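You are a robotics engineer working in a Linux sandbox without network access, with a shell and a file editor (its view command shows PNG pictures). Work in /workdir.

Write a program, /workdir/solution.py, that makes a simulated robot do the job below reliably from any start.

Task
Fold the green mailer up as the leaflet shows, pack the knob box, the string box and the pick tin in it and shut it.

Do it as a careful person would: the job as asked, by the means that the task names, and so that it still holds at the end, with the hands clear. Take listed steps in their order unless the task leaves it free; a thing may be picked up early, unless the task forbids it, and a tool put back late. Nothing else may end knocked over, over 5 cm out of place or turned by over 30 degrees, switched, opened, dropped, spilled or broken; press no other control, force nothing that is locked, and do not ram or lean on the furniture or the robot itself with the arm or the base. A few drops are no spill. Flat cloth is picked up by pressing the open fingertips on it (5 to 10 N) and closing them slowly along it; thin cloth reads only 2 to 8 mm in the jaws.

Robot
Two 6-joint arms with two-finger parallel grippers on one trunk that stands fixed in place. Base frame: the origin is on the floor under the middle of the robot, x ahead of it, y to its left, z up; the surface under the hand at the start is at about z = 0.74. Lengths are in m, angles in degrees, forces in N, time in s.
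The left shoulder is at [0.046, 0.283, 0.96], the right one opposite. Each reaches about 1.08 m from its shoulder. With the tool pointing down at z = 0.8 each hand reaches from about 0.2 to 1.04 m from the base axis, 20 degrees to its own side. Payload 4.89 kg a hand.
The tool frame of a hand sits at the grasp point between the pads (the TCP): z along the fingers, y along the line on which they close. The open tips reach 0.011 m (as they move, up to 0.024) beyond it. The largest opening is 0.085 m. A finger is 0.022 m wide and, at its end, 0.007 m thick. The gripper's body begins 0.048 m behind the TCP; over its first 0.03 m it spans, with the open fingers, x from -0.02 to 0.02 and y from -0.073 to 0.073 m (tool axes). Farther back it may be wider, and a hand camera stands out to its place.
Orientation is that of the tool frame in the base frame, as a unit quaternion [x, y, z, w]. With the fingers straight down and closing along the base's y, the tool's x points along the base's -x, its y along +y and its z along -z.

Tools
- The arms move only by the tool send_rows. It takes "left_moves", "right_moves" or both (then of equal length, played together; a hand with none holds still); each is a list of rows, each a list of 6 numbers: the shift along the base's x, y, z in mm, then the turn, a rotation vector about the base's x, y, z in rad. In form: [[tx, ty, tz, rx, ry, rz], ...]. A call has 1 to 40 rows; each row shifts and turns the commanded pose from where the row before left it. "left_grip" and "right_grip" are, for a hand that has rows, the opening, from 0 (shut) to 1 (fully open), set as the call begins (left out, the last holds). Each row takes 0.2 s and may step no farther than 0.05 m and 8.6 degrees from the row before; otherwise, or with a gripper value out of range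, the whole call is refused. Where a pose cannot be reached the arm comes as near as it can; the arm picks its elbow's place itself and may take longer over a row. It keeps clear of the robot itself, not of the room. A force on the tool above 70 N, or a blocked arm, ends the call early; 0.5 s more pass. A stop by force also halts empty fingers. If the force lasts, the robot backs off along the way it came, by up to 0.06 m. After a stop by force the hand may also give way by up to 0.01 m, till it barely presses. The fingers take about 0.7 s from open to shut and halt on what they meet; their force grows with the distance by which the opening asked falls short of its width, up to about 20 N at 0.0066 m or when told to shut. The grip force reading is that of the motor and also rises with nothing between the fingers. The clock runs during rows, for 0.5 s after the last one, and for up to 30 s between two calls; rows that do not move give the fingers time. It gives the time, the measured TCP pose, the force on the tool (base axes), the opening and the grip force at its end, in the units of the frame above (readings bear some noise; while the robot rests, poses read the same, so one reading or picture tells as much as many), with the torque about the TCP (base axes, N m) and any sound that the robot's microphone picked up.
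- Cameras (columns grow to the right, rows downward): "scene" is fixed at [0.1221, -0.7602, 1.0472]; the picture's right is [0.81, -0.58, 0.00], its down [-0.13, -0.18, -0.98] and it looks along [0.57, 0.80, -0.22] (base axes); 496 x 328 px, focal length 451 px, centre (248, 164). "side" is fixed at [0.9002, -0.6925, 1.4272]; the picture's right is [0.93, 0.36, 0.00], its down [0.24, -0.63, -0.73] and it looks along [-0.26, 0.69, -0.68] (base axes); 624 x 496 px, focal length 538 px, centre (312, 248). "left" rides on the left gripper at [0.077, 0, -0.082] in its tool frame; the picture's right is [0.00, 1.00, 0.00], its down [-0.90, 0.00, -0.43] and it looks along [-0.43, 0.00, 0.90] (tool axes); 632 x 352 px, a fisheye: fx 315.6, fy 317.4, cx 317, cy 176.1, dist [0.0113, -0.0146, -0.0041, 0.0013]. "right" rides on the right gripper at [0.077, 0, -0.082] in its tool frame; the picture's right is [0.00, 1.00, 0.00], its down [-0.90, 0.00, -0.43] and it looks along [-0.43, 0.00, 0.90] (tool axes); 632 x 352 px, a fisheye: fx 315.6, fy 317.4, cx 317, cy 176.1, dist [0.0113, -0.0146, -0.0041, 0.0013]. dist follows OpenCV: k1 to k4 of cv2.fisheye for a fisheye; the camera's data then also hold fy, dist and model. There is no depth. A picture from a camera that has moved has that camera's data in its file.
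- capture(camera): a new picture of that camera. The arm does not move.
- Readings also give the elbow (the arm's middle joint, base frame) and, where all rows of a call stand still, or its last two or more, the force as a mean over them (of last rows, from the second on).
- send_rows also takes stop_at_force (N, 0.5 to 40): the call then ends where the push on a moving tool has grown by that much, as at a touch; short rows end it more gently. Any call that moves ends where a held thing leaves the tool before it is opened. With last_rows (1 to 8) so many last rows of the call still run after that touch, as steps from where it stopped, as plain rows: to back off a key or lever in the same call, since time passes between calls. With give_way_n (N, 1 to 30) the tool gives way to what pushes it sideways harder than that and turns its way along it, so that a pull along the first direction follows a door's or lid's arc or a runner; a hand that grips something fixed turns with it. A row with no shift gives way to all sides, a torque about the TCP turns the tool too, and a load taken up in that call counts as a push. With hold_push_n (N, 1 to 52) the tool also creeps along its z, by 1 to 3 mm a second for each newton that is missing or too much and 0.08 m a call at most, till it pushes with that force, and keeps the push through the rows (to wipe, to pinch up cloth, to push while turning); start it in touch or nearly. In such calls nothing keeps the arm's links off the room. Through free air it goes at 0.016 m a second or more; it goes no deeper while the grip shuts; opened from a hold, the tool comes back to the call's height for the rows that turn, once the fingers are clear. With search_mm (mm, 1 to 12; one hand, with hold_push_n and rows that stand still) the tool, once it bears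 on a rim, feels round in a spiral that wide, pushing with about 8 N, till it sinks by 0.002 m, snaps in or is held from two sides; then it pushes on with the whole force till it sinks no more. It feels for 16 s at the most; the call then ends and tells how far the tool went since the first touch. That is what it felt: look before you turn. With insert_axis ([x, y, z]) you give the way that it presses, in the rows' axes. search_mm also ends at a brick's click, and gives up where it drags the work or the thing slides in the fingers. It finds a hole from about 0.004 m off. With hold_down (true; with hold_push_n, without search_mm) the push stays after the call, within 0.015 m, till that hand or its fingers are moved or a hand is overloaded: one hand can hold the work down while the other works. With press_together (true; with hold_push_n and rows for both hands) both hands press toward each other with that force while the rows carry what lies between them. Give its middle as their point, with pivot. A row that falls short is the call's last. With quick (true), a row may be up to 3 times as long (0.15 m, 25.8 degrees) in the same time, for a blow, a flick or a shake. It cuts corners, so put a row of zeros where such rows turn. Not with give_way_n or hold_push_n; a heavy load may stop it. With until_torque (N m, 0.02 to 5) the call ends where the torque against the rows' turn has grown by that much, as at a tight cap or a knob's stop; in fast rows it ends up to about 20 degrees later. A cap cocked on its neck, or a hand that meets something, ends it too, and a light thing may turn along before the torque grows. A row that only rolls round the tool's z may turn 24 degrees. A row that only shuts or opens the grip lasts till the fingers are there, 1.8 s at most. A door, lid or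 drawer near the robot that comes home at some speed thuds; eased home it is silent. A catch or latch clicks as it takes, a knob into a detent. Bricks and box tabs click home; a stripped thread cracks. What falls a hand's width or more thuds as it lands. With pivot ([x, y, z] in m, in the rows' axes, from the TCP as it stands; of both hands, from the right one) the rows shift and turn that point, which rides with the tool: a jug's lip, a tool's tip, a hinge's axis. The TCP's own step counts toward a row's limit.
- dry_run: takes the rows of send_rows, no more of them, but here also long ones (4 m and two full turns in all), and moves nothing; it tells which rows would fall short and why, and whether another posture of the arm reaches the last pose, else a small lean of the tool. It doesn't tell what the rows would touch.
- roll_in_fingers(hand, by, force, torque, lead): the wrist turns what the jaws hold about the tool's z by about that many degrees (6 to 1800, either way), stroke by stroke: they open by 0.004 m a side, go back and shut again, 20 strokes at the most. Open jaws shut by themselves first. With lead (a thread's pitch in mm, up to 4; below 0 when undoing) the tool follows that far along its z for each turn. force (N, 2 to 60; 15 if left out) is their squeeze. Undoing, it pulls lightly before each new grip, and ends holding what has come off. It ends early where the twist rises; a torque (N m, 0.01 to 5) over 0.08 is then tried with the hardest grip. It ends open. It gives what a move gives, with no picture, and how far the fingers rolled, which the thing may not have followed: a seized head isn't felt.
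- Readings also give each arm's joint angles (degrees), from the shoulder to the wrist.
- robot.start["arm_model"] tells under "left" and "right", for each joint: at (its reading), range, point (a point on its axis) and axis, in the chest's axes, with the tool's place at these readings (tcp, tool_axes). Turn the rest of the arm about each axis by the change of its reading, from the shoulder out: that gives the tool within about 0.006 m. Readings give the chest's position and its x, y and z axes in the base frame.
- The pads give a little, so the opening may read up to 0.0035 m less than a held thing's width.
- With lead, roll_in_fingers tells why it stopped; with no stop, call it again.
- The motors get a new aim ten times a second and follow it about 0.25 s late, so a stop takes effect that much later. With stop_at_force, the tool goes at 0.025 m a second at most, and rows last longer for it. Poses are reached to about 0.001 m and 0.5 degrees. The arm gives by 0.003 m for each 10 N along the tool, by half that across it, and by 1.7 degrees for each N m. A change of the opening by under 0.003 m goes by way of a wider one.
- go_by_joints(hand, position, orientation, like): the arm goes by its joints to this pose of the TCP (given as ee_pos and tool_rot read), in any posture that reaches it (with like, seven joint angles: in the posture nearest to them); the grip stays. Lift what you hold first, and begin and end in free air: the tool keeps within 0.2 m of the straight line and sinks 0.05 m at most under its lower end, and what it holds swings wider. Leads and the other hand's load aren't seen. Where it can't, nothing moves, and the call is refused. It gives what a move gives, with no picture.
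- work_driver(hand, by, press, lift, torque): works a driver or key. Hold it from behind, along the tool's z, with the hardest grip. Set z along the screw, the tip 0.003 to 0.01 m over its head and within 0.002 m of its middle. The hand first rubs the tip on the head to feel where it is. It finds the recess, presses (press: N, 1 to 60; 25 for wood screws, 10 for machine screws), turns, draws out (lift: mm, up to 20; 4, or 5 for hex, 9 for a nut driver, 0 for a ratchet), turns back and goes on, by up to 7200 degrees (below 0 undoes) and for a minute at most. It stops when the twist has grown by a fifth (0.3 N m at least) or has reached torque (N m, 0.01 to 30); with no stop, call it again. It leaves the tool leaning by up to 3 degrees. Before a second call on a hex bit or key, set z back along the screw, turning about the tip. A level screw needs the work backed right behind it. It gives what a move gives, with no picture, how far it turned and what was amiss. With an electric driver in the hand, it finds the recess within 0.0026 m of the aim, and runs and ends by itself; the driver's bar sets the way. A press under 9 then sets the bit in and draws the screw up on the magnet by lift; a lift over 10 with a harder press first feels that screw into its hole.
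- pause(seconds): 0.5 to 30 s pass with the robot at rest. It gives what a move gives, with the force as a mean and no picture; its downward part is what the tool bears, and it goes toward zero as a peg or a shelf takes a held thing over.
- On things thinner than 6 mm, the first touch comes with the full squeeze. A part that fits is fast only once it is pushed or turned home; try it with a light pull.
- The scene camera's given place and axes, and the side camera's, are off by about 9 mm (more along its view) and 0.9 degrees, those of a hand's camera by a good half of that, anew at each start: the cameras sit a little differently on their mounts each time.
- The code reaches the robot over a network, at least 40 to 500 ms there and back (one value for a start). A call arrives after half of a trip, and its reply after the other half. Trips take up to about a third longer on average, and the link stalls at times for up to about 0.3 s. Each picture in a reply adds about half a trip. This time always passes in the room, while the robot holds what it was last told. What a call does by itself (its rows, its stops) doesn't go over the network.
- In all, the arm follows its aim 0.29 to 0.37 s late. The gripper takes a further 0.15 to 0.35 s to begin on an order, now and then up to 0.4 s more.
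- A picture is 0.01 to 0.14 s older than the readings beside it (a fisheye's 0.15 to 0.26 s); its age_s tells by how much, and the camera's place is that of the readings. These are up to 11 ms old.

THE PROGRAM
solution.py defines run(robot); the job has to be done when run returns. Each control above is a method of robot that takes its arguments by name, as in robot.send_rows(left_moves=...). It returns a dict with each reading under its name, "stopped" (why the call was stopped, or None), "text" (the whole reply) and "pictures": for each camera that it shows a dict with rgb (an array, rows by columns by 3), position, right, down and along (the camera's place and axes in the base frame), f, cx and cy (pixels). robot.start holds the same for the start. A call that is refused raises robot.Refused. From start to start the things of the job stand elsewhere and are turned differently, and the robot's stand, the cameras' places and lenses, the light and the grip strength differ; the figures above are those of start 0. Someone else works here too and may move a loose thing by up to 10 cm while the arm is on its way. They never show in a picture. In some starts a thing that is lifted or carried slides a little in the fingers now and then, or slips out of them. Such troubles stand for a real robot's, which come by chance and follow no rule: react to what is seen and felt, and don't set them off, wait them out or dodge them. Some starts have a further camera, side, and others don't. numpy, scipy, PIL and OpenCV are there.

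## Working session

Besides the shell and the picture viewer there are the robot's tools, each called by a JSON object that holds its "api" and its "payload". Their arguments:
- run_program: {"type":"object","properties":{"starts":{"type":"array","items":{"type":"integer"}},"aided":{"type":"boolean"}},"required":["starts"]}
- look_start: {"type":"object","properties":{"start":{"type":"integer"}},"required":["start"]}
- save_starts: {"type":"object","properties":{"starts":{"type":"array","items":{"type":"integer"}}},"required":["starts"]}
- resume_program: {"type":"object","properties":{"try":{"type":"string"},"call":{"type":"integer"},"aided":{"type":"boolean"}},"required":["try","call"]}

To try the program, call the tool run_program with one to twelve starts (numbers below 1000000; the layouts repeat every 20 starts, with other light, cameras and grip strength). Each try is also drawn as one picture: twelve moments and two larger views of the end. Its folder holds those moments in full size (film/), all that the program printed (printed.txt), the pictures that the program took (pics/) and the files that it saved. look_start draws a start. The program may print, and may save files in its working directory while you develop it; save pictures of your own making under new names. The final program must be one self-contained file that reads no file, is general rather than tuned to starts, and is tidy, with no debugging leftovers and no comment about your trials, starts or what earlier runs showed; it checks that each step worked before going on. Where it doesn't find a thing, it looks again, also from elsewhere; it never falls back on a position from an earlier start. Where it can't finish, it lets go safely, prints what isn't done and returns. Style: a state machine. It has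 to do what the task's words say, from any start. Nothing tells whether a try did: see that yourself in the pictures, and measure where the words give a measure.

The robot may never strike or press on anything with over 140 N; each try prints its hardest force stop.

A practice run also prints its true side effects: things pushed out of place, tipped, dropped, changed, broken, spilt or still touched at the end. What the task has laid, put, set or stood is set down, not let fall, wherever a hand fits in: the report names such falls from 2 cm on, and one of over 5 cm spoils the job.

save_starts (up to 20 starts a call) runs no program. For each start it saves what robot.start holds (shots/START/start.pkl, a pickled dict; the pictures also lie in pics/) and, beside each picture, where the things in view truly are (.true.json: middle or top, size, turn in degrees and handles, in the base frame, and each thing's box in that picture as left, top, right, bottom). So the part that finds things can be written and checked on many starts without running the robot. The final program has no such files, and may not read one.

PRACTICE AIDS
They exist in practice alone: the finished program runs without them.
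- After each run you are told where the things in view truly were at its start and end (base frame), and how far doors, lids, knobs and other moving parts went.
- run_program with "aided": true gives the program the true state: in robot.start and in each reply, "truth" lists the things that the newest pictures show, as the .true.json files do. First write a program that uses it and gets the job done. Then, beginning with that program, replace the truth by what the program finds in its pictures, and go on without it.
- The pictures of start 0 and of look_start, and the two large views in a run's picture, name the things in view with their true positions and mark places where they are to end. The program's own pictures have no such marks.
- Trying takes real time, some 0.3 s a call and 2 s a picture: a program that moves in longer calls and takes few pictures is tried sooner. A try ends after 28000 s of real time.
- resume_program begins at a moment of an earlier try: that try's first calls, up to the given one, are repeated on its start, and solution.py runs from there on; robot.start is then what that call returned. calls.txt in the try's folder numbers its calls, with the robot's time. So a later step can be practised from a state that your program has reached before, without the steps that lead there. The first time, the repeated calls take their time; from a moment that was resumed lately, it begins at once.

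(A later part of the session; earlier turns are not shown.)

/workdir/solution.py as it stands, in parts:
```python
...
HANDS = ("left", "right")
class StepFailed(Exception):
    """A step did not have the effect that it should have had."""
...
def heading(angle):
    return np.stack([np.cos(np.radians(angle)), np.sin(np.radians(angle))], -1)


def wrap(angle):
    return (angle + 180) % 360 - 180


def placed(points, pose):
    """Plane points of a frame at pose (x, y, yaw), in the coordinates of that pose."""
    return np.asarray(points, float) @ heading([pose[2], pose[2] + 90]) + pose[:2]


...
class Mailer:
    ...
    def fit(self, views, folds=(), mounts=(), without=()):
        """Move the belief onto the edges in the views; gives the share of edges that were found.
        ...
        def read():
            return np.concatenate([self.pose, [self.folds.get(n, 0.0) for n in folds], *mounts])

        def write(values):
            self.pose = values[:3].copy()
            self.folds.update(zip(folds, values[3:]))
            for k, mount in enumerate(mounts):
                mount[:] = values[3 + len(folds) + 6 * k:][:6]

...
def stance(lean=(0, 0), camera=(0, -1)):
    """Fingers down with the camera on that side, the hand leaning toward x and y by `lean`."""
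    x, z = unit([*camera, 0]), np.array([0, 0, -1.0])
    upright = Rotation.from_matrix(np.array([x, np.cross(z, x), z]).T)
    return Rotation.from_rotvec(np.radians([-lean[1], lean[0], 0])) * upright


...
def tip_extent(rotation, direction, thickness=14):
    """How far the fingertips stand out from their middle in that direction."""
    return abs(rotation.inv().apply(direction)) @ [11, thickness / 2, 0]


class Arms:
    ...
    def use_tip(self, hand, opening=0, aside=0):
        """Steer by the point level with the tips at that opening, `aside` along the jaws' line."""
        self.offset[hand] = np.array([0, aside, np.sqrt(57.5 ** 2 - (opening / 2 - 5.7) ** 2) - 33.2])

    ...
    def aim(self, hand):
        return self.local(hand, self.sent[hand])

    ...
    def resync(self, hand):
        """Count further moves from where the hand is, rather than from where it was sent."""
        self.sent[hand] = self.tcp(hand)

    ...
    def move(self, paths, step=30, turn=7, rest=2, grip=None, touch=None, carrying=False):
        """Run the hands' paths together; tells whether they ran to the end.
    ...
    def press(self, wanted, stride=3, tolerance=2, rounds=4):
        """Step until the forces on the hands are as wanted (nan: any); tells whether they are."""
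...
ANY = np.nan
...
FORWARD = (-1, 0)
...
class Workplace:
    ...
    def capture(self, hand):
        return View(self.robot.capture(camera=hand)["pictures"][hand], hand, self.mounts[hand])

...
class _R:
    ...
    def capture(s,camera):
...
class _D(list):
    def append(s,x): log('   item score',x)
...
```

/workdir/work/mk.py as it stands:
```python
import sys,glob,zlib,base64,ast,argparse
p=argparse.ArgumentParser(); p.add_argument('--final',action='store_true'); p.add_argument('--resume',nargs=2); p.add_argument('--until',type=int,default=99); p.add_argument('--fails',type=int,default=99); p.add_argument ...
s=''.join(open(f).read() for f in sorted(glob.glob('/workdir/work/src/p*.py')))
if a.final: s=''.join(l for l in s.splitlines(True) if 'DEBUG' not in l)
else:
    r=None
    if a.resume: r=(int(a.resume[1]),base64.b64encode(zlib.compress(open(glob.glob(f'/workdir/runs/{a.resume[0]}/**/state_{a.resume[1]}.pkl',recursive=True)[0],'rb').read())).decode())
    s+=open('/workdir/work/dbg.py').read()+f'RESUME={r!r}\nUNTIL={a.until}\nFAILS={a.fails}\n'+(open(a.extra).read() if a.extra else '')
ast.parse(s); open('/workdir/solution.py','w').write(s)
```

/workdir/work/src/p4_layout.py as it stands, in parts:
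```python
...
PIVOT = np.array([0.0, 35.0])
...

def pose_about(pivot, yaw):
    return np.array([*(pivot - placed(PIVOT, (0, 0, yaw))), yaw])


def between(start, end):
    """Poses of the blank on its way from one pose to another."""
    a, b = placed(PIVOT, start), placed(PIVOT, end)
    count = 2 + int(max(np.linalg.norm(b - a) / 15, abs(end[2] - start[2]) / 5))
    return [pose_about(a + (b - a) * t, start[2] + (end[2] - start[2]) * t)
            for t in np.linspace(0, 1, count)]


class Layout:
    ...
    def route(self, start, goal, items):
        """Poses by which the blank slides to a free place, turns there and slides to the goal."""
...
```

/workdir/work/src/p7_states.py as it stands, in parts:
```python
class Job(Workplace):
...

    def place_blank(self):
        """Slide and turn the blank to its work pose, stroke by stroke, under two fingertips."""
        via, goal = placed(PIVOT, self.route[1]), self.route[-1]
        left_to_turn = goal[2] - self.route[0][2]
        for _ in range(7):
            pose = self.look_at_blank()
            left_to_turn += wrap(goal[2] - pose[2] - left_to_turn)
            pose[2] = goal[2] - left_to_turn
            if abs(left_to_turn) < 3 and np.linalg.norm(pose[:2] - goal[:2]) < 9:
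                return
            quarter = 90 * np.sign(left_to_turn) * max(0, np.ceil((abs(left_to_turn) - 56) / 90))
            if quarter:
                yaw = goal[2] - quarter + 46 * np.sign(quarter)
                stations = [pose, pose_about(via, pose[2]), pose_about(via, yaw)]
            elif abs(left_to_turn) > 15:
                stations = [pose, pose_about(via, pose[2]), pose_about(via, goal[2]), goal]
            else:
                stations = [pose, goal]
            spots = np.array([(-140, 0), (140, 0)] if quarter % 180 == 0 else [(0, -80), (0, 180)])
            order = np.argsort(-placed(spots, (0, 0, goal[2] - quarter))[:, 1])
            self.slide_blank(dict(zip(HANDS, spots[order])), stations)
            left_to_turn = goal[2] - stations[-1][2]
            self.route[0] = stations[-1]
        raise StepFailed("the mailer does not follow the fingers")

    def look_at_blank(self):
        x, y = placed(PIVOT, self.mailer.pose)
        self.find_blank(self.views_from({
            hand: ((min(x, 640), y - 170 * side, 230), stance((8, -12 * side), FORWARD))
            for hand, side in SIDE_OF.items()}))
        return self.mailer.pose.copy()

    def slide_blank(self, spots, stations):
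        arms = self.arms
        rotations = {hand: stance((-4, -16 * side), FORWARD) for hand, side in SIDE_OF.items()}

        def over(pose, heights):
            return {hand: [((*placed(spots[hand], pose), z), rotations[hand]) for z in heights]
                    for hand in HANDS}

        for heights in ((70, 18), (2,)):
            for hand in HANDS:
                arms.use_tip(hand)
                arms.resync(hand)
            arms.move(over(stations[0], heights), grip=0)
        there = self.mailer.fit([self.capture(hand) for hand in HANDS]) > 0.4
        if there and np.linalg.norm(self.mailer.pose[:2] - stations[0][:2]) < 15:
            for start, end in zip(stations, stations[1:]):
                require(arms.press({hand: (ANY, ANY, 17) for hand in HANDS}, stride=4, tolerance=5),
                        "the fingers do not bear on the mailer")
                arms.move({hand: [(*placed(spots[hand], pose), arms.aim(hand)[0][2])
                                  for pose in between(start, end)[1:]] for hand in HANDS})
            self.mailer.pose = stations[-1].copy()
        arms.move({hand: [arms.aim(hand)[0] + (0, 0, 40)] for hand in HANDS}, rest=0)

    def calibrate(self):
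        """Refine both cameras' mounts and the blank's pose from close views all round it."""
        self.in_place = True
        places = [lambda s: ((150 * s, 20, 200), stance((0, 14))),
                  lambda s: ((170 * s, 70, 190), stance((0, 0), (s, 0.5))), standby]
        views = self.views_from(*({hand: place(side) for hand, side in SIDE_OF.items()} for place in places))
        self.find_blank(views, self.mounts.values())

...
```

```bash
cd /workdir; cut -c1-230 runs/037_start109/log.txt | sed -n 20,150p
```

```text
14 clear_space1046/pick/settle L[552.3 138.9  31.8] F[ 0.1 -0.3 -0.2] w60.5 
15 clear_space1046/pick/settle L[551.5 139.1   9.9] F[ 0.3 -0.2 -0.2] w60.5 
16 clear_space1046/pick/set_grip L[551.5 139.   10. ] F[-0.  -0.   0.1] w44.2 
17 clear_space1046/pick/carry L[553.1 139.   49.3] F[-0.3  0.1 -0.8] w44.2 
18 clear_space1048/carry L[583.2 176.8  25.3] F[ 0.2 -0.1 -0.9] w44.2 
19 clear_space1049/set_down/carry L[584.8 177.8  10.2] F[-0.3  0.3  1.8] w44.2  stopped in row 8 (left hand): the force on the tool changed by as much as was asked; the commanded pose now lies on the row's line, as far along as th
20 clear_space1049/set_down/set_grip L[584.8 177.8  10.2] F[-0.1  0.  -0.1] w52.1 
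21 clear_space1051 L[584.8 175.5  90.8] F[-0.1  0.2  0.2] w52.1 
22 PIC left knob box[589. 178. 751.   4.   0.]
   item score (0.95, 0.88)
== 22 43s turn the mailer to the robot 0
23 place_blank1063/look_at_blank/views_from L[509.6  21.3 231.9] F[-0.4 -0.7  0.3] w52.1 R[ 509.9 -317.3  230.8] F[ 0.1  0.1 -0.3] w85.1
24 PIC right
25 PIC left
26 place_blank1078/slide_blank L[398.7 -53.   15.6] F[ 0.1 -0.2 -0.3] w0.0 R[ 598.5 -225.2   18.3] F[ 0.6 -0.1 -0.4] w0.1
27 place_blank1078/slide_blank L[400.5 -53.9   4.3] F[0.4 0.1 1.6] w0.0 R[ 599.7 -222.6    3.9] F[-0.3 -2.4  6. ] w0.1
28 PIC left
29 PIC right
30 place_blank1078/slide_blank/press L[400.5 -53.9   3.5] F[-2.5  2.4 10.7] w0.0 R[ 599.8 -222.6    3.5] F[-2.5 -3.7 16.9] w0.1
31 place_blank1078/slide_blank/press L[400.6 -53.9   3.3] F[-7.4  2.8 17.5] w0.0 R[ 599.8 -222.6    3.5] F[-2.2 -3.8 16.9] w0.1
32 place_blank1078/slide_blank L[400.6 -53.9   3.3] F[-7.4  2.6 17.8] w0.0 R[ 599.8 -222.6    3.5] F[-2.  -3.6 16.9] w0.1
33 place_blank1078/slide_blank L[610.3 -40.7   3.7] F[-5.5  5.7 17.8] w0.0 R[ 436.  -231.8    4. ] F[ 3.  -5.2 14.6] w0.1
34 place_blank1078/slide_blank L[610.6 -40.2  35.4] F[ 0.4  0.1 -0.9] w0.0 R[ 434.2 -230.7   37.3] F[ 0.2 -0.4 -0.2] w0.1
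35 place_blank1063/look_at_blank/views_from L[513.7  22.1 228.3] F[-0.7  0.3  0.6] w0.0 R[ 510.4 -317.1  229.7] F[-0.4 -0.4  0.6] w0.1
36 PIC right green mailer[ 523. -195.  742.    4.    0.]
37 PIC left
38 place_blank1078/slide_blank L[507.9 -15.1  20.4] F[ 0.6 -0.2 -0.4] w0.0 R[ 527.3 -274.6   18.3] F[ 0.5  0.1 -0.3] w0.1
39 place_blank1078/slide_blank L[507.5 -16.1   3.8] F[0.3 0.1 3.4] w0.0 R[ 526.9 -275.6    3.7] F[-0.1  0.2  7.4] w0.1
40 PIC left
41 PIC right
42 place_blank1078/slide_blank/press L[507.5 -16.1   3.4] F[-0.3  3.3 11. ] w0.0 R[ 526.9 -275.6    3.4] F[-2.4  0.3 16.2] w0.1
43 place_blank1078/slide_blank/press L[507.8 -16.2   3.5] F[-3.   5.4 14.8] w0.0 R[ 526.9 -275.6    3.4] F[-2.3  0.7 16.5] w0.1
44 place_blank1078/slide_blank L[502.9  -7.7   3.6] F[ 2.5 -5.5 14.1] w0.0 R[ 520.7 -265.2    3.4] F[ 3.1 -5.4 15.9] w0.1
45 place_blank1078/slide_blank L[608.7 -42.9   3.3] F[-5.6  5.3 17.2] w0.0 R[ 436.2 -234.7    3.6] F[ 5.  -4.7 14.8] w0.1
46 place_blank1078/slide_blank L[609.6 -43.3  34.1] F[ 0.5 -0.4 -0.5] w0.0 R[ 433.9 -232.9   36.7] F[ 0.4 -0.5  0. ] w0.1
47 place_blank1063/look_at_blank/views_from L[511.   20.5 228.6] F[-1.   0.8  0.5] w0.0 R[ 513.1 -316.9  228.8] F[-0.4 -0.4  0.8] w0.1
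48 PIC right green mailer[ 512. -194.  742.  -15.    0.] rFE=1.1
49 PIC left
50 place_blank1078/slide_blank L[559.2 -19.8  20.7] F[ 0.2  0.1 -0.1] w0.0 R[ 485.6 -273.    18.4] F[ 0.4 -0.4 -0. ] w0.1
51 place_blank1078/slide_blank L[558.3 -22.3   3.7] F[-0.1  1.6  5.1] w0.0 R[ 489.1 -271.4    3.7] F[-1.1 -0.9  4.6] w0.1
52 PIC left
53 PIC right
54 place_blank1078/slide_blank/press L[558.4 -22.4   3.3] F[-1.9  4.3 15.2] w0.0 R[ 489.1 -271.4    3.4] F[-3.5 -2.5 13.3] w0.1
55 place_blank1078/slide_blank L[551.6 -13.4   3.5] F[ 3.8 -3.5 13.6] w0.0 R[ 482.2 -259.6    3.5] F[ 1.9 -5.6 12.3] w0.1
56 place_blank1078/slide_blank L[605.6 -41.7   3.2] F[-7.   5.4 19.1] w0.0 R[ 436.8 -236.5    3.6] F[ 4.6 -4.7 14.2] w0.1
57 place_blank1078/slide_blank L[605.2 -44.3  35. ] F[0.2 0.4 0.9] w0.0 R[ 434.  -234.9   37.7] F[ 0.3  0.2 -0.9] w0.1
58 place_blank1063/look_at_blank/views_from L[510.   19.5 226.9] F[-0.7  0.6  0.3] w0.0 R[ 510.3 -319.3  230.5] F[-0.3 -0.4  0.8] w0.1
59 PIC right green mailer[ 504. -190.  742.  -25.    0.]
60 PIC left
61 place_blank1078/slide_blank L[579.8 -27.9  19. ] F[ 0.3  0.2 -0.4] w0.0 R[ 470.7 -259.3   18.3] F[ 0.4  0.  -0.4] w0.1
62 place_blank1078/slide_blank L[578.1 -27.8   3.7] F[-0.3  0.1  4. ] w0.0 R[ 470.  -264.4    3.9] F[-0.   2.   5.7] w0.1
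63 PIC left
64 PIC right
65 place_blank1078/slide_blank/press L[578.1 -27.8   3.3] F[-0.1 -0.1 11.9] w0.0 R[ 470.  -264.5    3.5] F[-1.1  0.4 16. ] w0.1
66 place_blank1078/slide_blank/press L[578.1 -27.8   3.3] F[-0.3 -0.1 14.6] w0.0 R[ 470.  -264.5    3.5] F[-2.9  1.4 17.4] w0.1
67 place_blank1078/slide_blank L[571.6 -18.1   3.5] F[ 3.  -4.8 13.3] w0.0 R[ 465.1 -257.1    3.4] F[ 2.1 -5.1 16.3] w0.1
68 place_blank1078/slide_blank L[604.5 -36.3   3.4] F[-5.5  6.  17.1] w0.0 R[ 437.2 -236.2    3.3] F[ 6.2 -6.6 19.2] w0.1
69 place_blank1078/slide_blank L[605.  -38.2  35.2] F[ 0.1 -0.5 -0.1] w0.0 R[ 432.9 -234.2   36.3] F[ 0.2 -0.7  0. ] w0.1
70 place_blank1063/look_at_blank/views_from L[510.1  23.3 233.7] F[-0.9  0.4  0.3] w0.0 R[ 509.1 -318.7  232.2] F[-0.5 -0.   0.6] w0.1
71 PIC right green mailer[ 500. -183.  742.  -29.    0.]
72 PIC left
73 place_blank1078/slide_blank L[586.9 -26.9  15. ] F[ 0.2 -0.1 -0.4] w0.0 R[ 459.7 -252.8   12.8] F[ 0.2 -0.1 -0.2] w0.1
74 place_blank1078/slide_blank L[585.6 -26.6   3.7] F[-0.4  0.2  4.3] w0.0 R[ 458.4 -253.     4.1] F[0.6 0.9 3. ] w0.1
75 PIC left
76 PIC right
77 place_blank1078/slide_blank/press L[585.6 -26.6   3.3] F[ 1.3  1.5 12.4] w0.0 R[ 458.2 -252.7    3.5] F[-1.4  0.4 12.6] w0.1
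78 place_blank1078/slide_blank L[582.5 -23.5   3.4] F[ 4.  -3.5 12.4] w0.0 R[ 455.9 -250.6    3.5] F[ 2.2 -3.2 10.9] w0.1
79 place_blank1078/slide_blank/press L[582.4 -23.5   3.4] F[ 2.1 -2.2 14.5] w0.0 R[ 455.9 -250.5    3.4] F[ 2.4 -2.2 13.3] w0.1
80 place_blank1078/slide_blank L[605.  -38.7   3.4] F[-3.8  4.  11.8] w0.0 R[ 436.  -236.2    3.5] F[ 3.7 -4.7 11.8] w0.1
81 place_blank1078/slide_blank L[605.4 -40.7  38.5] F[ 0.5 -1.1 -0.7] w0.0 R[ 433.4 -234.8   37.5] F[-0.4 -0.1  0.2] w0.1
82 place_blank1063/look_at_blank/views_from L[509.7  22.7 229.3] F[-1.   0.2  0.4] w0.0 R[ 509.5 -317.3  230. ] F[-0.2 -0.4  0.7] w0.1
83 PIC right green mailer[ 497. -181.  742.  -33.    0.]
84 PIC left
85 place_blank1078/slide_blank L[ 378.5 -106.2   18. ] F[ 0.1 -0.  -0.1] w0.0 R[ 614.4 -260.    19.4] F[ 0.6  0.2 -0.5] w0.1
86 place_blank1078/slide_blank L[ 378.  -104.3    3.9] F[-0.8 -0.5  2.4] w0.0 R[ 612.  -257.3    4.2] F[ 0.6 -0.5  1.5] w0.1
87 PIC left
88 PIC right
89 place_blank1078/slide_blank/press L[ 378.2 -104.2    3.3] F[ 0.3  0.8 11.7] w0.0 R[ 612.1 -257.1    3.5] F[-1.3 -0.4 11.9] w0.1
90 place_blank1078/slide_blank/press L[ 378.2 -104.2    3.2] F[ 0.3  1.2 15.1] w0.0 R[ 612.2 -257.2    3.5] F[-0.3  1.7 14.9] w0.1
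91 place_blank1078/slide_blank L[ 375.3 -101.3    3.5] F[ 4.1 -4.5 12.5] w0.0 R[ 611.3 -256.5    3.3] F[ 3.5 -4.7 16.5] w0.1
92 place_blank1078/slide_blank L[464.9 -10.    3.6] F[-7.6 -0.5 18.4] w0.0 R[ 489.4 -292.8    3.6] F[ 7.9 -1.6 17.8] w0.1
93 place_blank1078/slide_blank L[473.6  14.5   4. ] F[-1.7 -4.2 13.8] w0.0 R[ 492.  -269.6    3.4] F[-2.1 -7.3 18.2] w0.1
94 place_blank1078/slide_blank L[472.2  13.6  39.3] F[ 0.3 -0.2 -0.3] w0.0 R[ 493.3 -266.7   37.9] F[0.1 1.1 0. ] w0.1
95 place_blank1063/look_at_blank/views_from L[515.2  50.2 230.5] F[-0.4  0.4  0.7] w0.0 R[ 519.3 -297.1  231.3] F[-0.5 -0.3  0.5] w0.1
96 PIC right green mailer[ 491. -149.  742.  -69.    0.]
97 PIC left
98 place_blank1078/slide_blank L[444.8 -18.   20.3] F[ 0.3 -0.3 -0.5] w0.0 R[ 537.2 -279.5   17.3] F[ 0.2  0.  -0.4] w0.1
99 place_blank1078/slide_blank L[441.9 -20.1   3.8] F[1.7 0.8 4.7] w0.0 R[ 538.7 -280.5    3.7] F[-1.7  1.1  5.6] w0.1
100 PIC left
101 PIC right
102 place_blank1078/slide_blank/press L[441.9 -20.1   3.4] F[ 0.8 -0.4 14.1] w0.0 R[ 538.7 -280.5    3.4] F[-1.3 -0.7 14.4] w0.1
103 place_blank1078/slide_blank L[429.5 -29.8   3.5] F[ 4.3  5.9 16.1] w0.0 R[ 529.4 -288.8    3.2] F[ 4.9  2.5 15.7] w0.1
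104 place_blank1078/slide_blank L[462.3 -14.2   3.2] F[-7.1 -2.  16.8] w0.0 R[ 487.7 -289.1    3.5] F[ 5.4  0.  12.6] w0.1
105 place_blank1078/slide_blank L[470.4   9.    3.4] F[-2.2 -7.2 18.8] w0.0 R[ 493.5 -266.1    3.2] F[-2.7 -5.  15. ] w0.1
106 place_blank1078/slide_blank L[470.6  11.7  35.4] F[-0.3 -0.7 -0.7] w0.0 R[ 490.9 -263.9   38.8] F[-0.2 -0.5  0.1] w0.1
!! FAIL the mailer does not follow the fingers
107 back_off911 L[469.8  12.1  85.9] F[-0.2 -0.1  0.4] w10.0 
108 back_off911  R[ 492.  -262.2   86.9] F[-0.1  0.1  0.1] w9.9
== 108 183s turn the mailer to the robot 1
109 place_blank1063/look_at_blank/views_from L[514.8  44.1 230.3] F[-0.5  0.4  0.7] w10.0 R[ 521.7 -296.4  231.9] F[-0.7 -0.1  0.8] w9.9
110 PIC right green mailer[ 489. -133.  742.  -79.    0.]
111 PIC left
112 place_blank1078/slide_blank L[464.    6.   18.6] F[ 0.1 -0.  -0.2] w0.0 R[ 509.8 -267.4   15.7] F[ 0.2 -0.  -0.5] w0.0
113 place_blank1078/slide_blank L[461.5   5.3   4.1] F[ 0.8 -0.   1.9] w0.0 R[ 512.4 -270.9    3.7] F[-1.4  1.1  5.8] w0.0
114 PIC left
115 PIC right
116 place_blank1078/slide_blank/press L[461.8   5.3   3.4] F[-0.5  3.7 13.2] w0.0 R[ 512.4 -270.9    3.5] F[-2.8  0.8 13.3] w0.0
117 place_blank1078/slide_blank L[470.6  12.9   3.2] F[-5.3 -3.8 15.4] w0.0 R[ 493.3 -266.5    3.4] F[ 4.8 -1.3 11.3] w0.0
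118 place_blank1078/slide_blank L[469.9  14.9  36.5] F[-0.6  0.   1.2] w0.0 R[ 492.3 -265.5   40.6] F[ 0.3  0.3 -0.7] w0.0
119 place_blank1063/look_at_blank/views_from L[515.   47.3 229.9] F[-0.6  0.1  0.9] w0.0 R[ 517.7 -290.9  230.5] F[-0.6  0.   0.6] w0.0
120 PIC right green mailer[ 486. -129.  742.  -83.    0.]
121 PIC left
== 121 199s measure the mailer's place 0
122 calibrate1118/views_from L[-151.2   19.6  199.2] F[ 0.1 -0.1 -0.2] w0.0 R[149.9  19.8 200.3] F[-0.1  0.1 -0. ] w0.0
123 PIC right
124 PIC left
125 calibrate1118/views_from L[-171.2   68.6  190. ] F[0.3 0.3 0.1] w0.0 R[169.3  70.4 191. ] F[0.1 0.2 0.4] w0.0
126 PIC right
127 PIC left
128 calibrate1118/views_from L[-191.1  -30.4  125.5] F[-0.1 -0.1 -0.1] w0.0 R[189.1 -31.1 126.7] F[ 0.  -0.2  0.1] w0.0
129 PIC right
130 PIC left
== 130 214s fold up the front wall 0
131 PIC right
  SEE 131 r [0.94, 0.96] [0.4 1.4 0.7] F=0
132 fold_front1155/hold L[-0.9 32.4 15. ] F[ 0.3  0.3 -0.6] w0.0 
133 fold_front1155/hold/settle L[ 1.  31.3  5.3] F[0.2 0.  0.6] w0.0 
134 fold_front1155/hold/press L[ 1.2 31.   4.5] F[-0.4 -0.9  4.9] w0.0 
135 fold_front1155/hold/press L[ 1.4 31.3  3.8] F[-2.7  2.1 13.1] w0.0 
136 fold_front1155/hold/press L[ 1.4 31.2  3.6] F[-1.4  0.8 25.7] w0.0 
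137 fold_front1155/hold/press L[ 1.3 31.2  3.4] F[-0.2  1.5 32. ] w0.0 
```

```bash
cd /workdir; cut -c1-200 runs/037_start109/log.txt | sed -n 151,220p; ls runs | tail -20
```

```text
138 fold_front1155/hold/press L[ 1.4 31.1  3.4] F[-1.4  6.9 35.1] w0.0 
139 PIC right
  SEE 139 r [0.95, 0.95] [0.4 1.3 0.7]
140 fold_front1158/lift_edge/hop (lF[ 0.5  6.6 35.3]) R[  27.5 -124.9    8.2] F[-0.1  0.2 -0.5] w0.0
141 fold_front1158/lift_edge/settle (lF[ 0.7  6.3 35.4]) R[  28.2 -128.     0.5] F[-0.  -0.1 -0.1] w0.0
142 fold_front1158/lift_edge/press (lF[ 0.2  6.1 35.4]) R[  27.9 -128.4    0.1] F[-0.1 -0.2 -0. ] w0.0
143 fold_front1158/lift_edge/press (lF[ 0.6  6.2 35.7]) R[  28.7 -128.3   -0.3] F[-1.5  0.1  2.2] w0.0
144 fold_front1158/lift_edge/press (lF[ 0.8  6.3 35.4]) R[  29.3 -127.3   -0.2] F[-0.7 -3.6  6.9] w0.0
145 fold_front1158/lift_edge/press (lF[ 0.7  5.8 35.8]) R[  29.  -123.7   -0. ] F[-0.3 -0.3  0.7] w0.0
146 fold_front1158/lift_edge/press (lF[ 0.4  5.7 35.6]) R[  29.5 -121.7    0.1] F[-0.2 -1.   1.6] w0.0
147 fold_front1158/lift_edge/press (lF[ 0.5  6.3 35.2]) R[  29.5 -121.7    0.1] F[ 1.9 -7.   4.4] w0.0
148 fold_front1158/lift_edge/press (lF[ 0.6  6.6 35. ]) R[  29.6 -121.6    0.2] F[ -0.9 -14.1   3.8] w0.0
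149 fold_front1158/lift_edge/press (lF[ 0.8  6.4 35. ]) R[  29.6 -121.6    0.2] F[ -1.1 -14.    0.8] w0.0
150 fold_front1158/lift_edge/press (lF[ 0.6  7.  34.7]) R[  29.5 -121.6    0.2] F[ -0.2 -17.3   1.6] w0.0
151 fold_front1158/lift_edge (lF[ 0.9  7.5 35. ]) R[ 29.5 -95.   51. ] F[  2.2 -11.6   9.7] w0.0
152 fold_front1158/lift_edge (lF[ 0.5  6.7 35.3]) R[  29.  -122.9   48.5] F[-0.1  0.1  0.1] w0.0
153 fold_front1159/inspect/settle (lF[ 0.5  6.7 35.2]) R[191.1 -30.2 127.5] F[-0.1  0.2  0.5] w0.0
154 PIC right F=25.8
  SEE 154 r [0.93, 0.95] [0.1 1.2 0.5] F=26
155 fold_front1161/hold/press L[ 1.  30.9  3.4] F[-1.9  3.6 38.1] w0.0 
156 fold_front1167 (lF[-1.6  3.6 37.9]) R[  59.8 -134.9   19. ] F[-0.1  0.4 -0.2] w0.0
157 fold_front1168 (lF[-1.5  3.5 37.8]) R[ 59.7 -22.3  43. ] F[-0.8 -3.6  0.8] w0.0
158 fold_front1170/crease (lF[-1.2  3.5 37.6]) R[ 59.9 -18.8  39.5] F[-3.2 -2.1  7.1] w0.0
159 fold_front1170/crease (lF[-1.4  3.8 38. ]) R[ 60.  -15.8  35.3] F[ 1.9 -1.7 10.6] w0.0
160 fold_front1170/crease (lF[-1.1  4.  37.9]) R[ 59.8 -12.5  29.6] F[ 2.2 -2.6 14. ] w0.0
161 fold_front1170/crease (lF[-1.2  3.6 38.2]) R[60.  -9.9 23.3] F[-1.   1.8 10.9] w0.0
162 fold_front1171 (lF[-0.8  3.4 38.3]) R[169.9 -96.9  88.7] F[ 0.   0.2 -0.5] w0.0
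163 fold_front1173/inspect/settle (lF[-1.4  3.4 38. ]) R[191.3 -29.9 126.7] F[-0.1  0.4  0.2] w0.0
164 PIC right F=89.8 lFE=-31.7 rFE=-31.7
  SEE 164 r [0.93, 0.89] [ 0.3 -0.   0.7] F=89
== 164 286s bend the tuck flap 0
025_start14
026_start14
027_start14
028_start14
029_start14
030_start14
031_start14
032_start14
033_start14
034_start14
035_start14
036_start100
036_start102
036_start105
036_start108
036_start109
036_start112
036_start113
036_start117
037_start109
```

```bash
cd /workdir/work; ls; grep -n "def " st.py | head -60
```

```text
a.png
b.png
cal.pkl
cam.py
dbg.py
e1.py
e_full.py
geom.py
lib0.py
m_scene0.png
m_scene1.png
m_side0.png
m_side1.png
mk.py
mk.sh
mont.py
rect.py
src
st.py
t1.py
t2.py
t3.py
t4.py
t5.py
t6.py
top.py
tv.py
1:def half(R,n,hx=11,hy=7): return abs(R.apply([1,0,0])@n)*hx+abs(R.apply([0,1,0])@n)*hy
2:def onflap(hinge,e0,e1,a,r,R,hy=7):
7:def mix(A,B,t): return Rot.from_rotvec((B*A.inv()).as_rotvec()*min(t,1))*A
8:def hands(s): return ('right','left') if s>0 else ('left','right')
9:def crease(g,h,f):
20:def sidehold(g,s,z=40):
22:def prelift(g):
32:def walls(g):
34:    def lift(a):
46:def front(g):
56:def ears(g,s,amax=168):
58:    def bk(a,z=14): return onflap([95*s,51.6,z],[s,0,0],[0,-1,0],a,33,ori((45*s,np.interp(a,[0,90],[5,-20]))))
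59:    def fr(a,z=12):
67:def seat(g,s):
74:def side(g,s):
79:    def pol(p,r,l=55): p=np.radians(p); return ([s*(98.3+r*np.cos(p)),y,1.5+r*np.sin(p)],O(l))
92:def tamp(g,s):
100:def rimhold(g,s):
102:def wing(g,s,amax=175):
104:    def f(a): return onflap([87.1*s,51.6,112],[s,0,0],[0,-1,0],a,38,ori((55*s,np.interp(a,[0,90],[5,-25]))))
108:def shut(g):
123:def pinch(g,s):
127:def unpinch(g,s):
130:def pack(g,name,x,push=None):
```

```bash
cd /workdir/work; python - <<'E'
import re
p='src/p7_states.py'; s=open(p).read()
a=s.index("    def place_blank(self):"); b=s.index("    def look_at_blank(self):")
s=s[:a]+'''    def place_blank(self):
        """Slide and turn the blank to its work pose, stroke by stroke, between two fingertips."""
        via, goal = placed(PIVOT, self.route[1]), self.route[-1]
        for _ in range(7):
            pose = self.look_at_blank()
            pose[2] = self.route[0][2] + wrap(pose[2] - self.route[0][2])
            left_to_turn = goal[2] - pose[2]
            if abs(left_to_turn) < 3 and np.linalg.norm(pose[:2] - goal[:2]) < 9:
                return
            nooks, turn = choose_nooks(pose[2], left_to_turn)
            stations = [pose]
            if abs(left_to_turn) > 15:
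                stations += [pose_about(via, pose[2]), pose_about(via, pose[2] + turn)]
            if abs(left_to_turn - turn) < 1 or len(stations) == 1:
                stations.append(goal)
            self.slide_blank(dict(zip(HANDS, nooks)), stations)
            self.route[0] = stations[-1]
        raise StepFailed("the mailer does not follow the fingers")

'''+s[b:]
a=s.index("    def slide_blank(self"); b=s.index("    def calibrate(self):")
s=s[:a]+'''    def slide_blank(self, nooks, stations):
        arms, rotation = self.arms, stance(camera=FORWARD)

        def spot(hand, pose, gap):
            normals = heading(np.add(nooks[hand].normals, pose[2]))
            return placed(nooks[hand].corner, pose) + np.linalg.solve(
                normals, [tip_extent(rotation, (*normal, 0)) + gap for normal in normals])

        for heights in ((70, 14), (0,)):
            for hand in HANDS:
                arms.use_tip(hand)
                arms.resync(hand)
            arms.move({hand: [((*spot(hand, stations[0], 7), z), rotation) for z in heights]
                       for hand in HANDS}, grip=0)
        there = self.mailer.fit([self.capture(hand) for hand in HANDS]) > 0.4
        if there and np.linalg.norm(self.mailer.pose[:2] - stations[0][:2]) < 10:
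            arms.press({hand: (ANY, ANY, 3) for hand in HANDS})
            poses = [pose for a, b in zip(stations, stations[1:]) for pose in between(a, b)]
            arms.move({hand: [(*spot(hand, pose, 0.7), arms.aim(hand)[0][2]) for pose in poses]
                       for hand in HANDS})
            self.mailer.pose = stations[-1].copy()
            arms.move({hand: [(*spot(hand, stations[-1], 6), 1)] for hand in HANDS}, rest=0)
        arms.move({hand: [arms.aim(hand)[0] + (0, 0, 40)] for hand in HANDS}, rest=0)

'''+s[b:]
open(p,'w').write(s)
p='src/p4_layout.py'; s=open(p).read()
s=s.replace('''

def pose_about(pivot, yaw):''','''
Nook = namedtuple("Nook", "corner normals")
# Inner corners of the outline that face each other: a fingertip in each of a pair cages the blank.
NOOK_PAIRS = [(Nook((-142 * s, -52.5), (90 + 90 * s, -90)), opposite) for s in (1, -1)
              for opposite in (Nook((142 * s, 52.5), (90 - 90 * s, 90)),
                               Nook((85 * s, 207), (90 - 90 * s, 90 - 20 * s)))]


def choose_nooks(yaw, turn, limit=50):
    """Nooks for the left and right hand, and how much of the turn they allow with uncrossed arms."""
    options = []
    for left, right in NOOK_PAIRS + [pair[::-1] for pair in NOOK_PAIRS]:
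        dx, dy = np.subtract(left.corner, right.corner)
        slant = wrap(np.degrees(np.arctan2(dy, dx)) + yaw - 90)
        if abs(slant) < limit:
            part = np.clip(slant + turn, -limit, limit) - slant
            options.append((abs(turn - part) + 0.01 * abs(slant + part / 2), (left, right), part))
    return min(options)[1:]


def pose_about(pivot, yaw):''',1)
open(p,'w').write(s)
E
python mk.py --fails 3; cd /tmp; python -c "
import sys; sys.path.insert(0,'/workdir')
import solution as S, numpy as np
for y0 in range(-260,100,20):
    y=y0; o=[]
    while abs(-86-y)>1 and len(o)<6:
        n,t=S.choose_nooks(y,-86-y); y+=t; o.append(round(t))
    print(y0,o,end='; ')
"
```

```text
-260 [89, 82, 3]; -240 [69, 82, 3]; -220 [49, 82, 3]; -200 [29, 82, 3]; -180 [91, 3]; -160 [74]; -140 [54]; -120 [34]; -100 [14]; -80 [-6]; -60 [-26]; -40 [-46]; -20 [-66]; 0 [-86]; 20 [-29, -77]; 40 [-49, -77]; 60 [-69, -77]; 80 [-89, -77]; 
```

```bash
cd /workdir/work; sed -i 's/def choose_nooks(yaw, turn, limit=50)/def choose_nooks(yaw, turn, limit=54)/' src/p4_layout.py; python mk.py --fails 2
```

```text
(no output)
```

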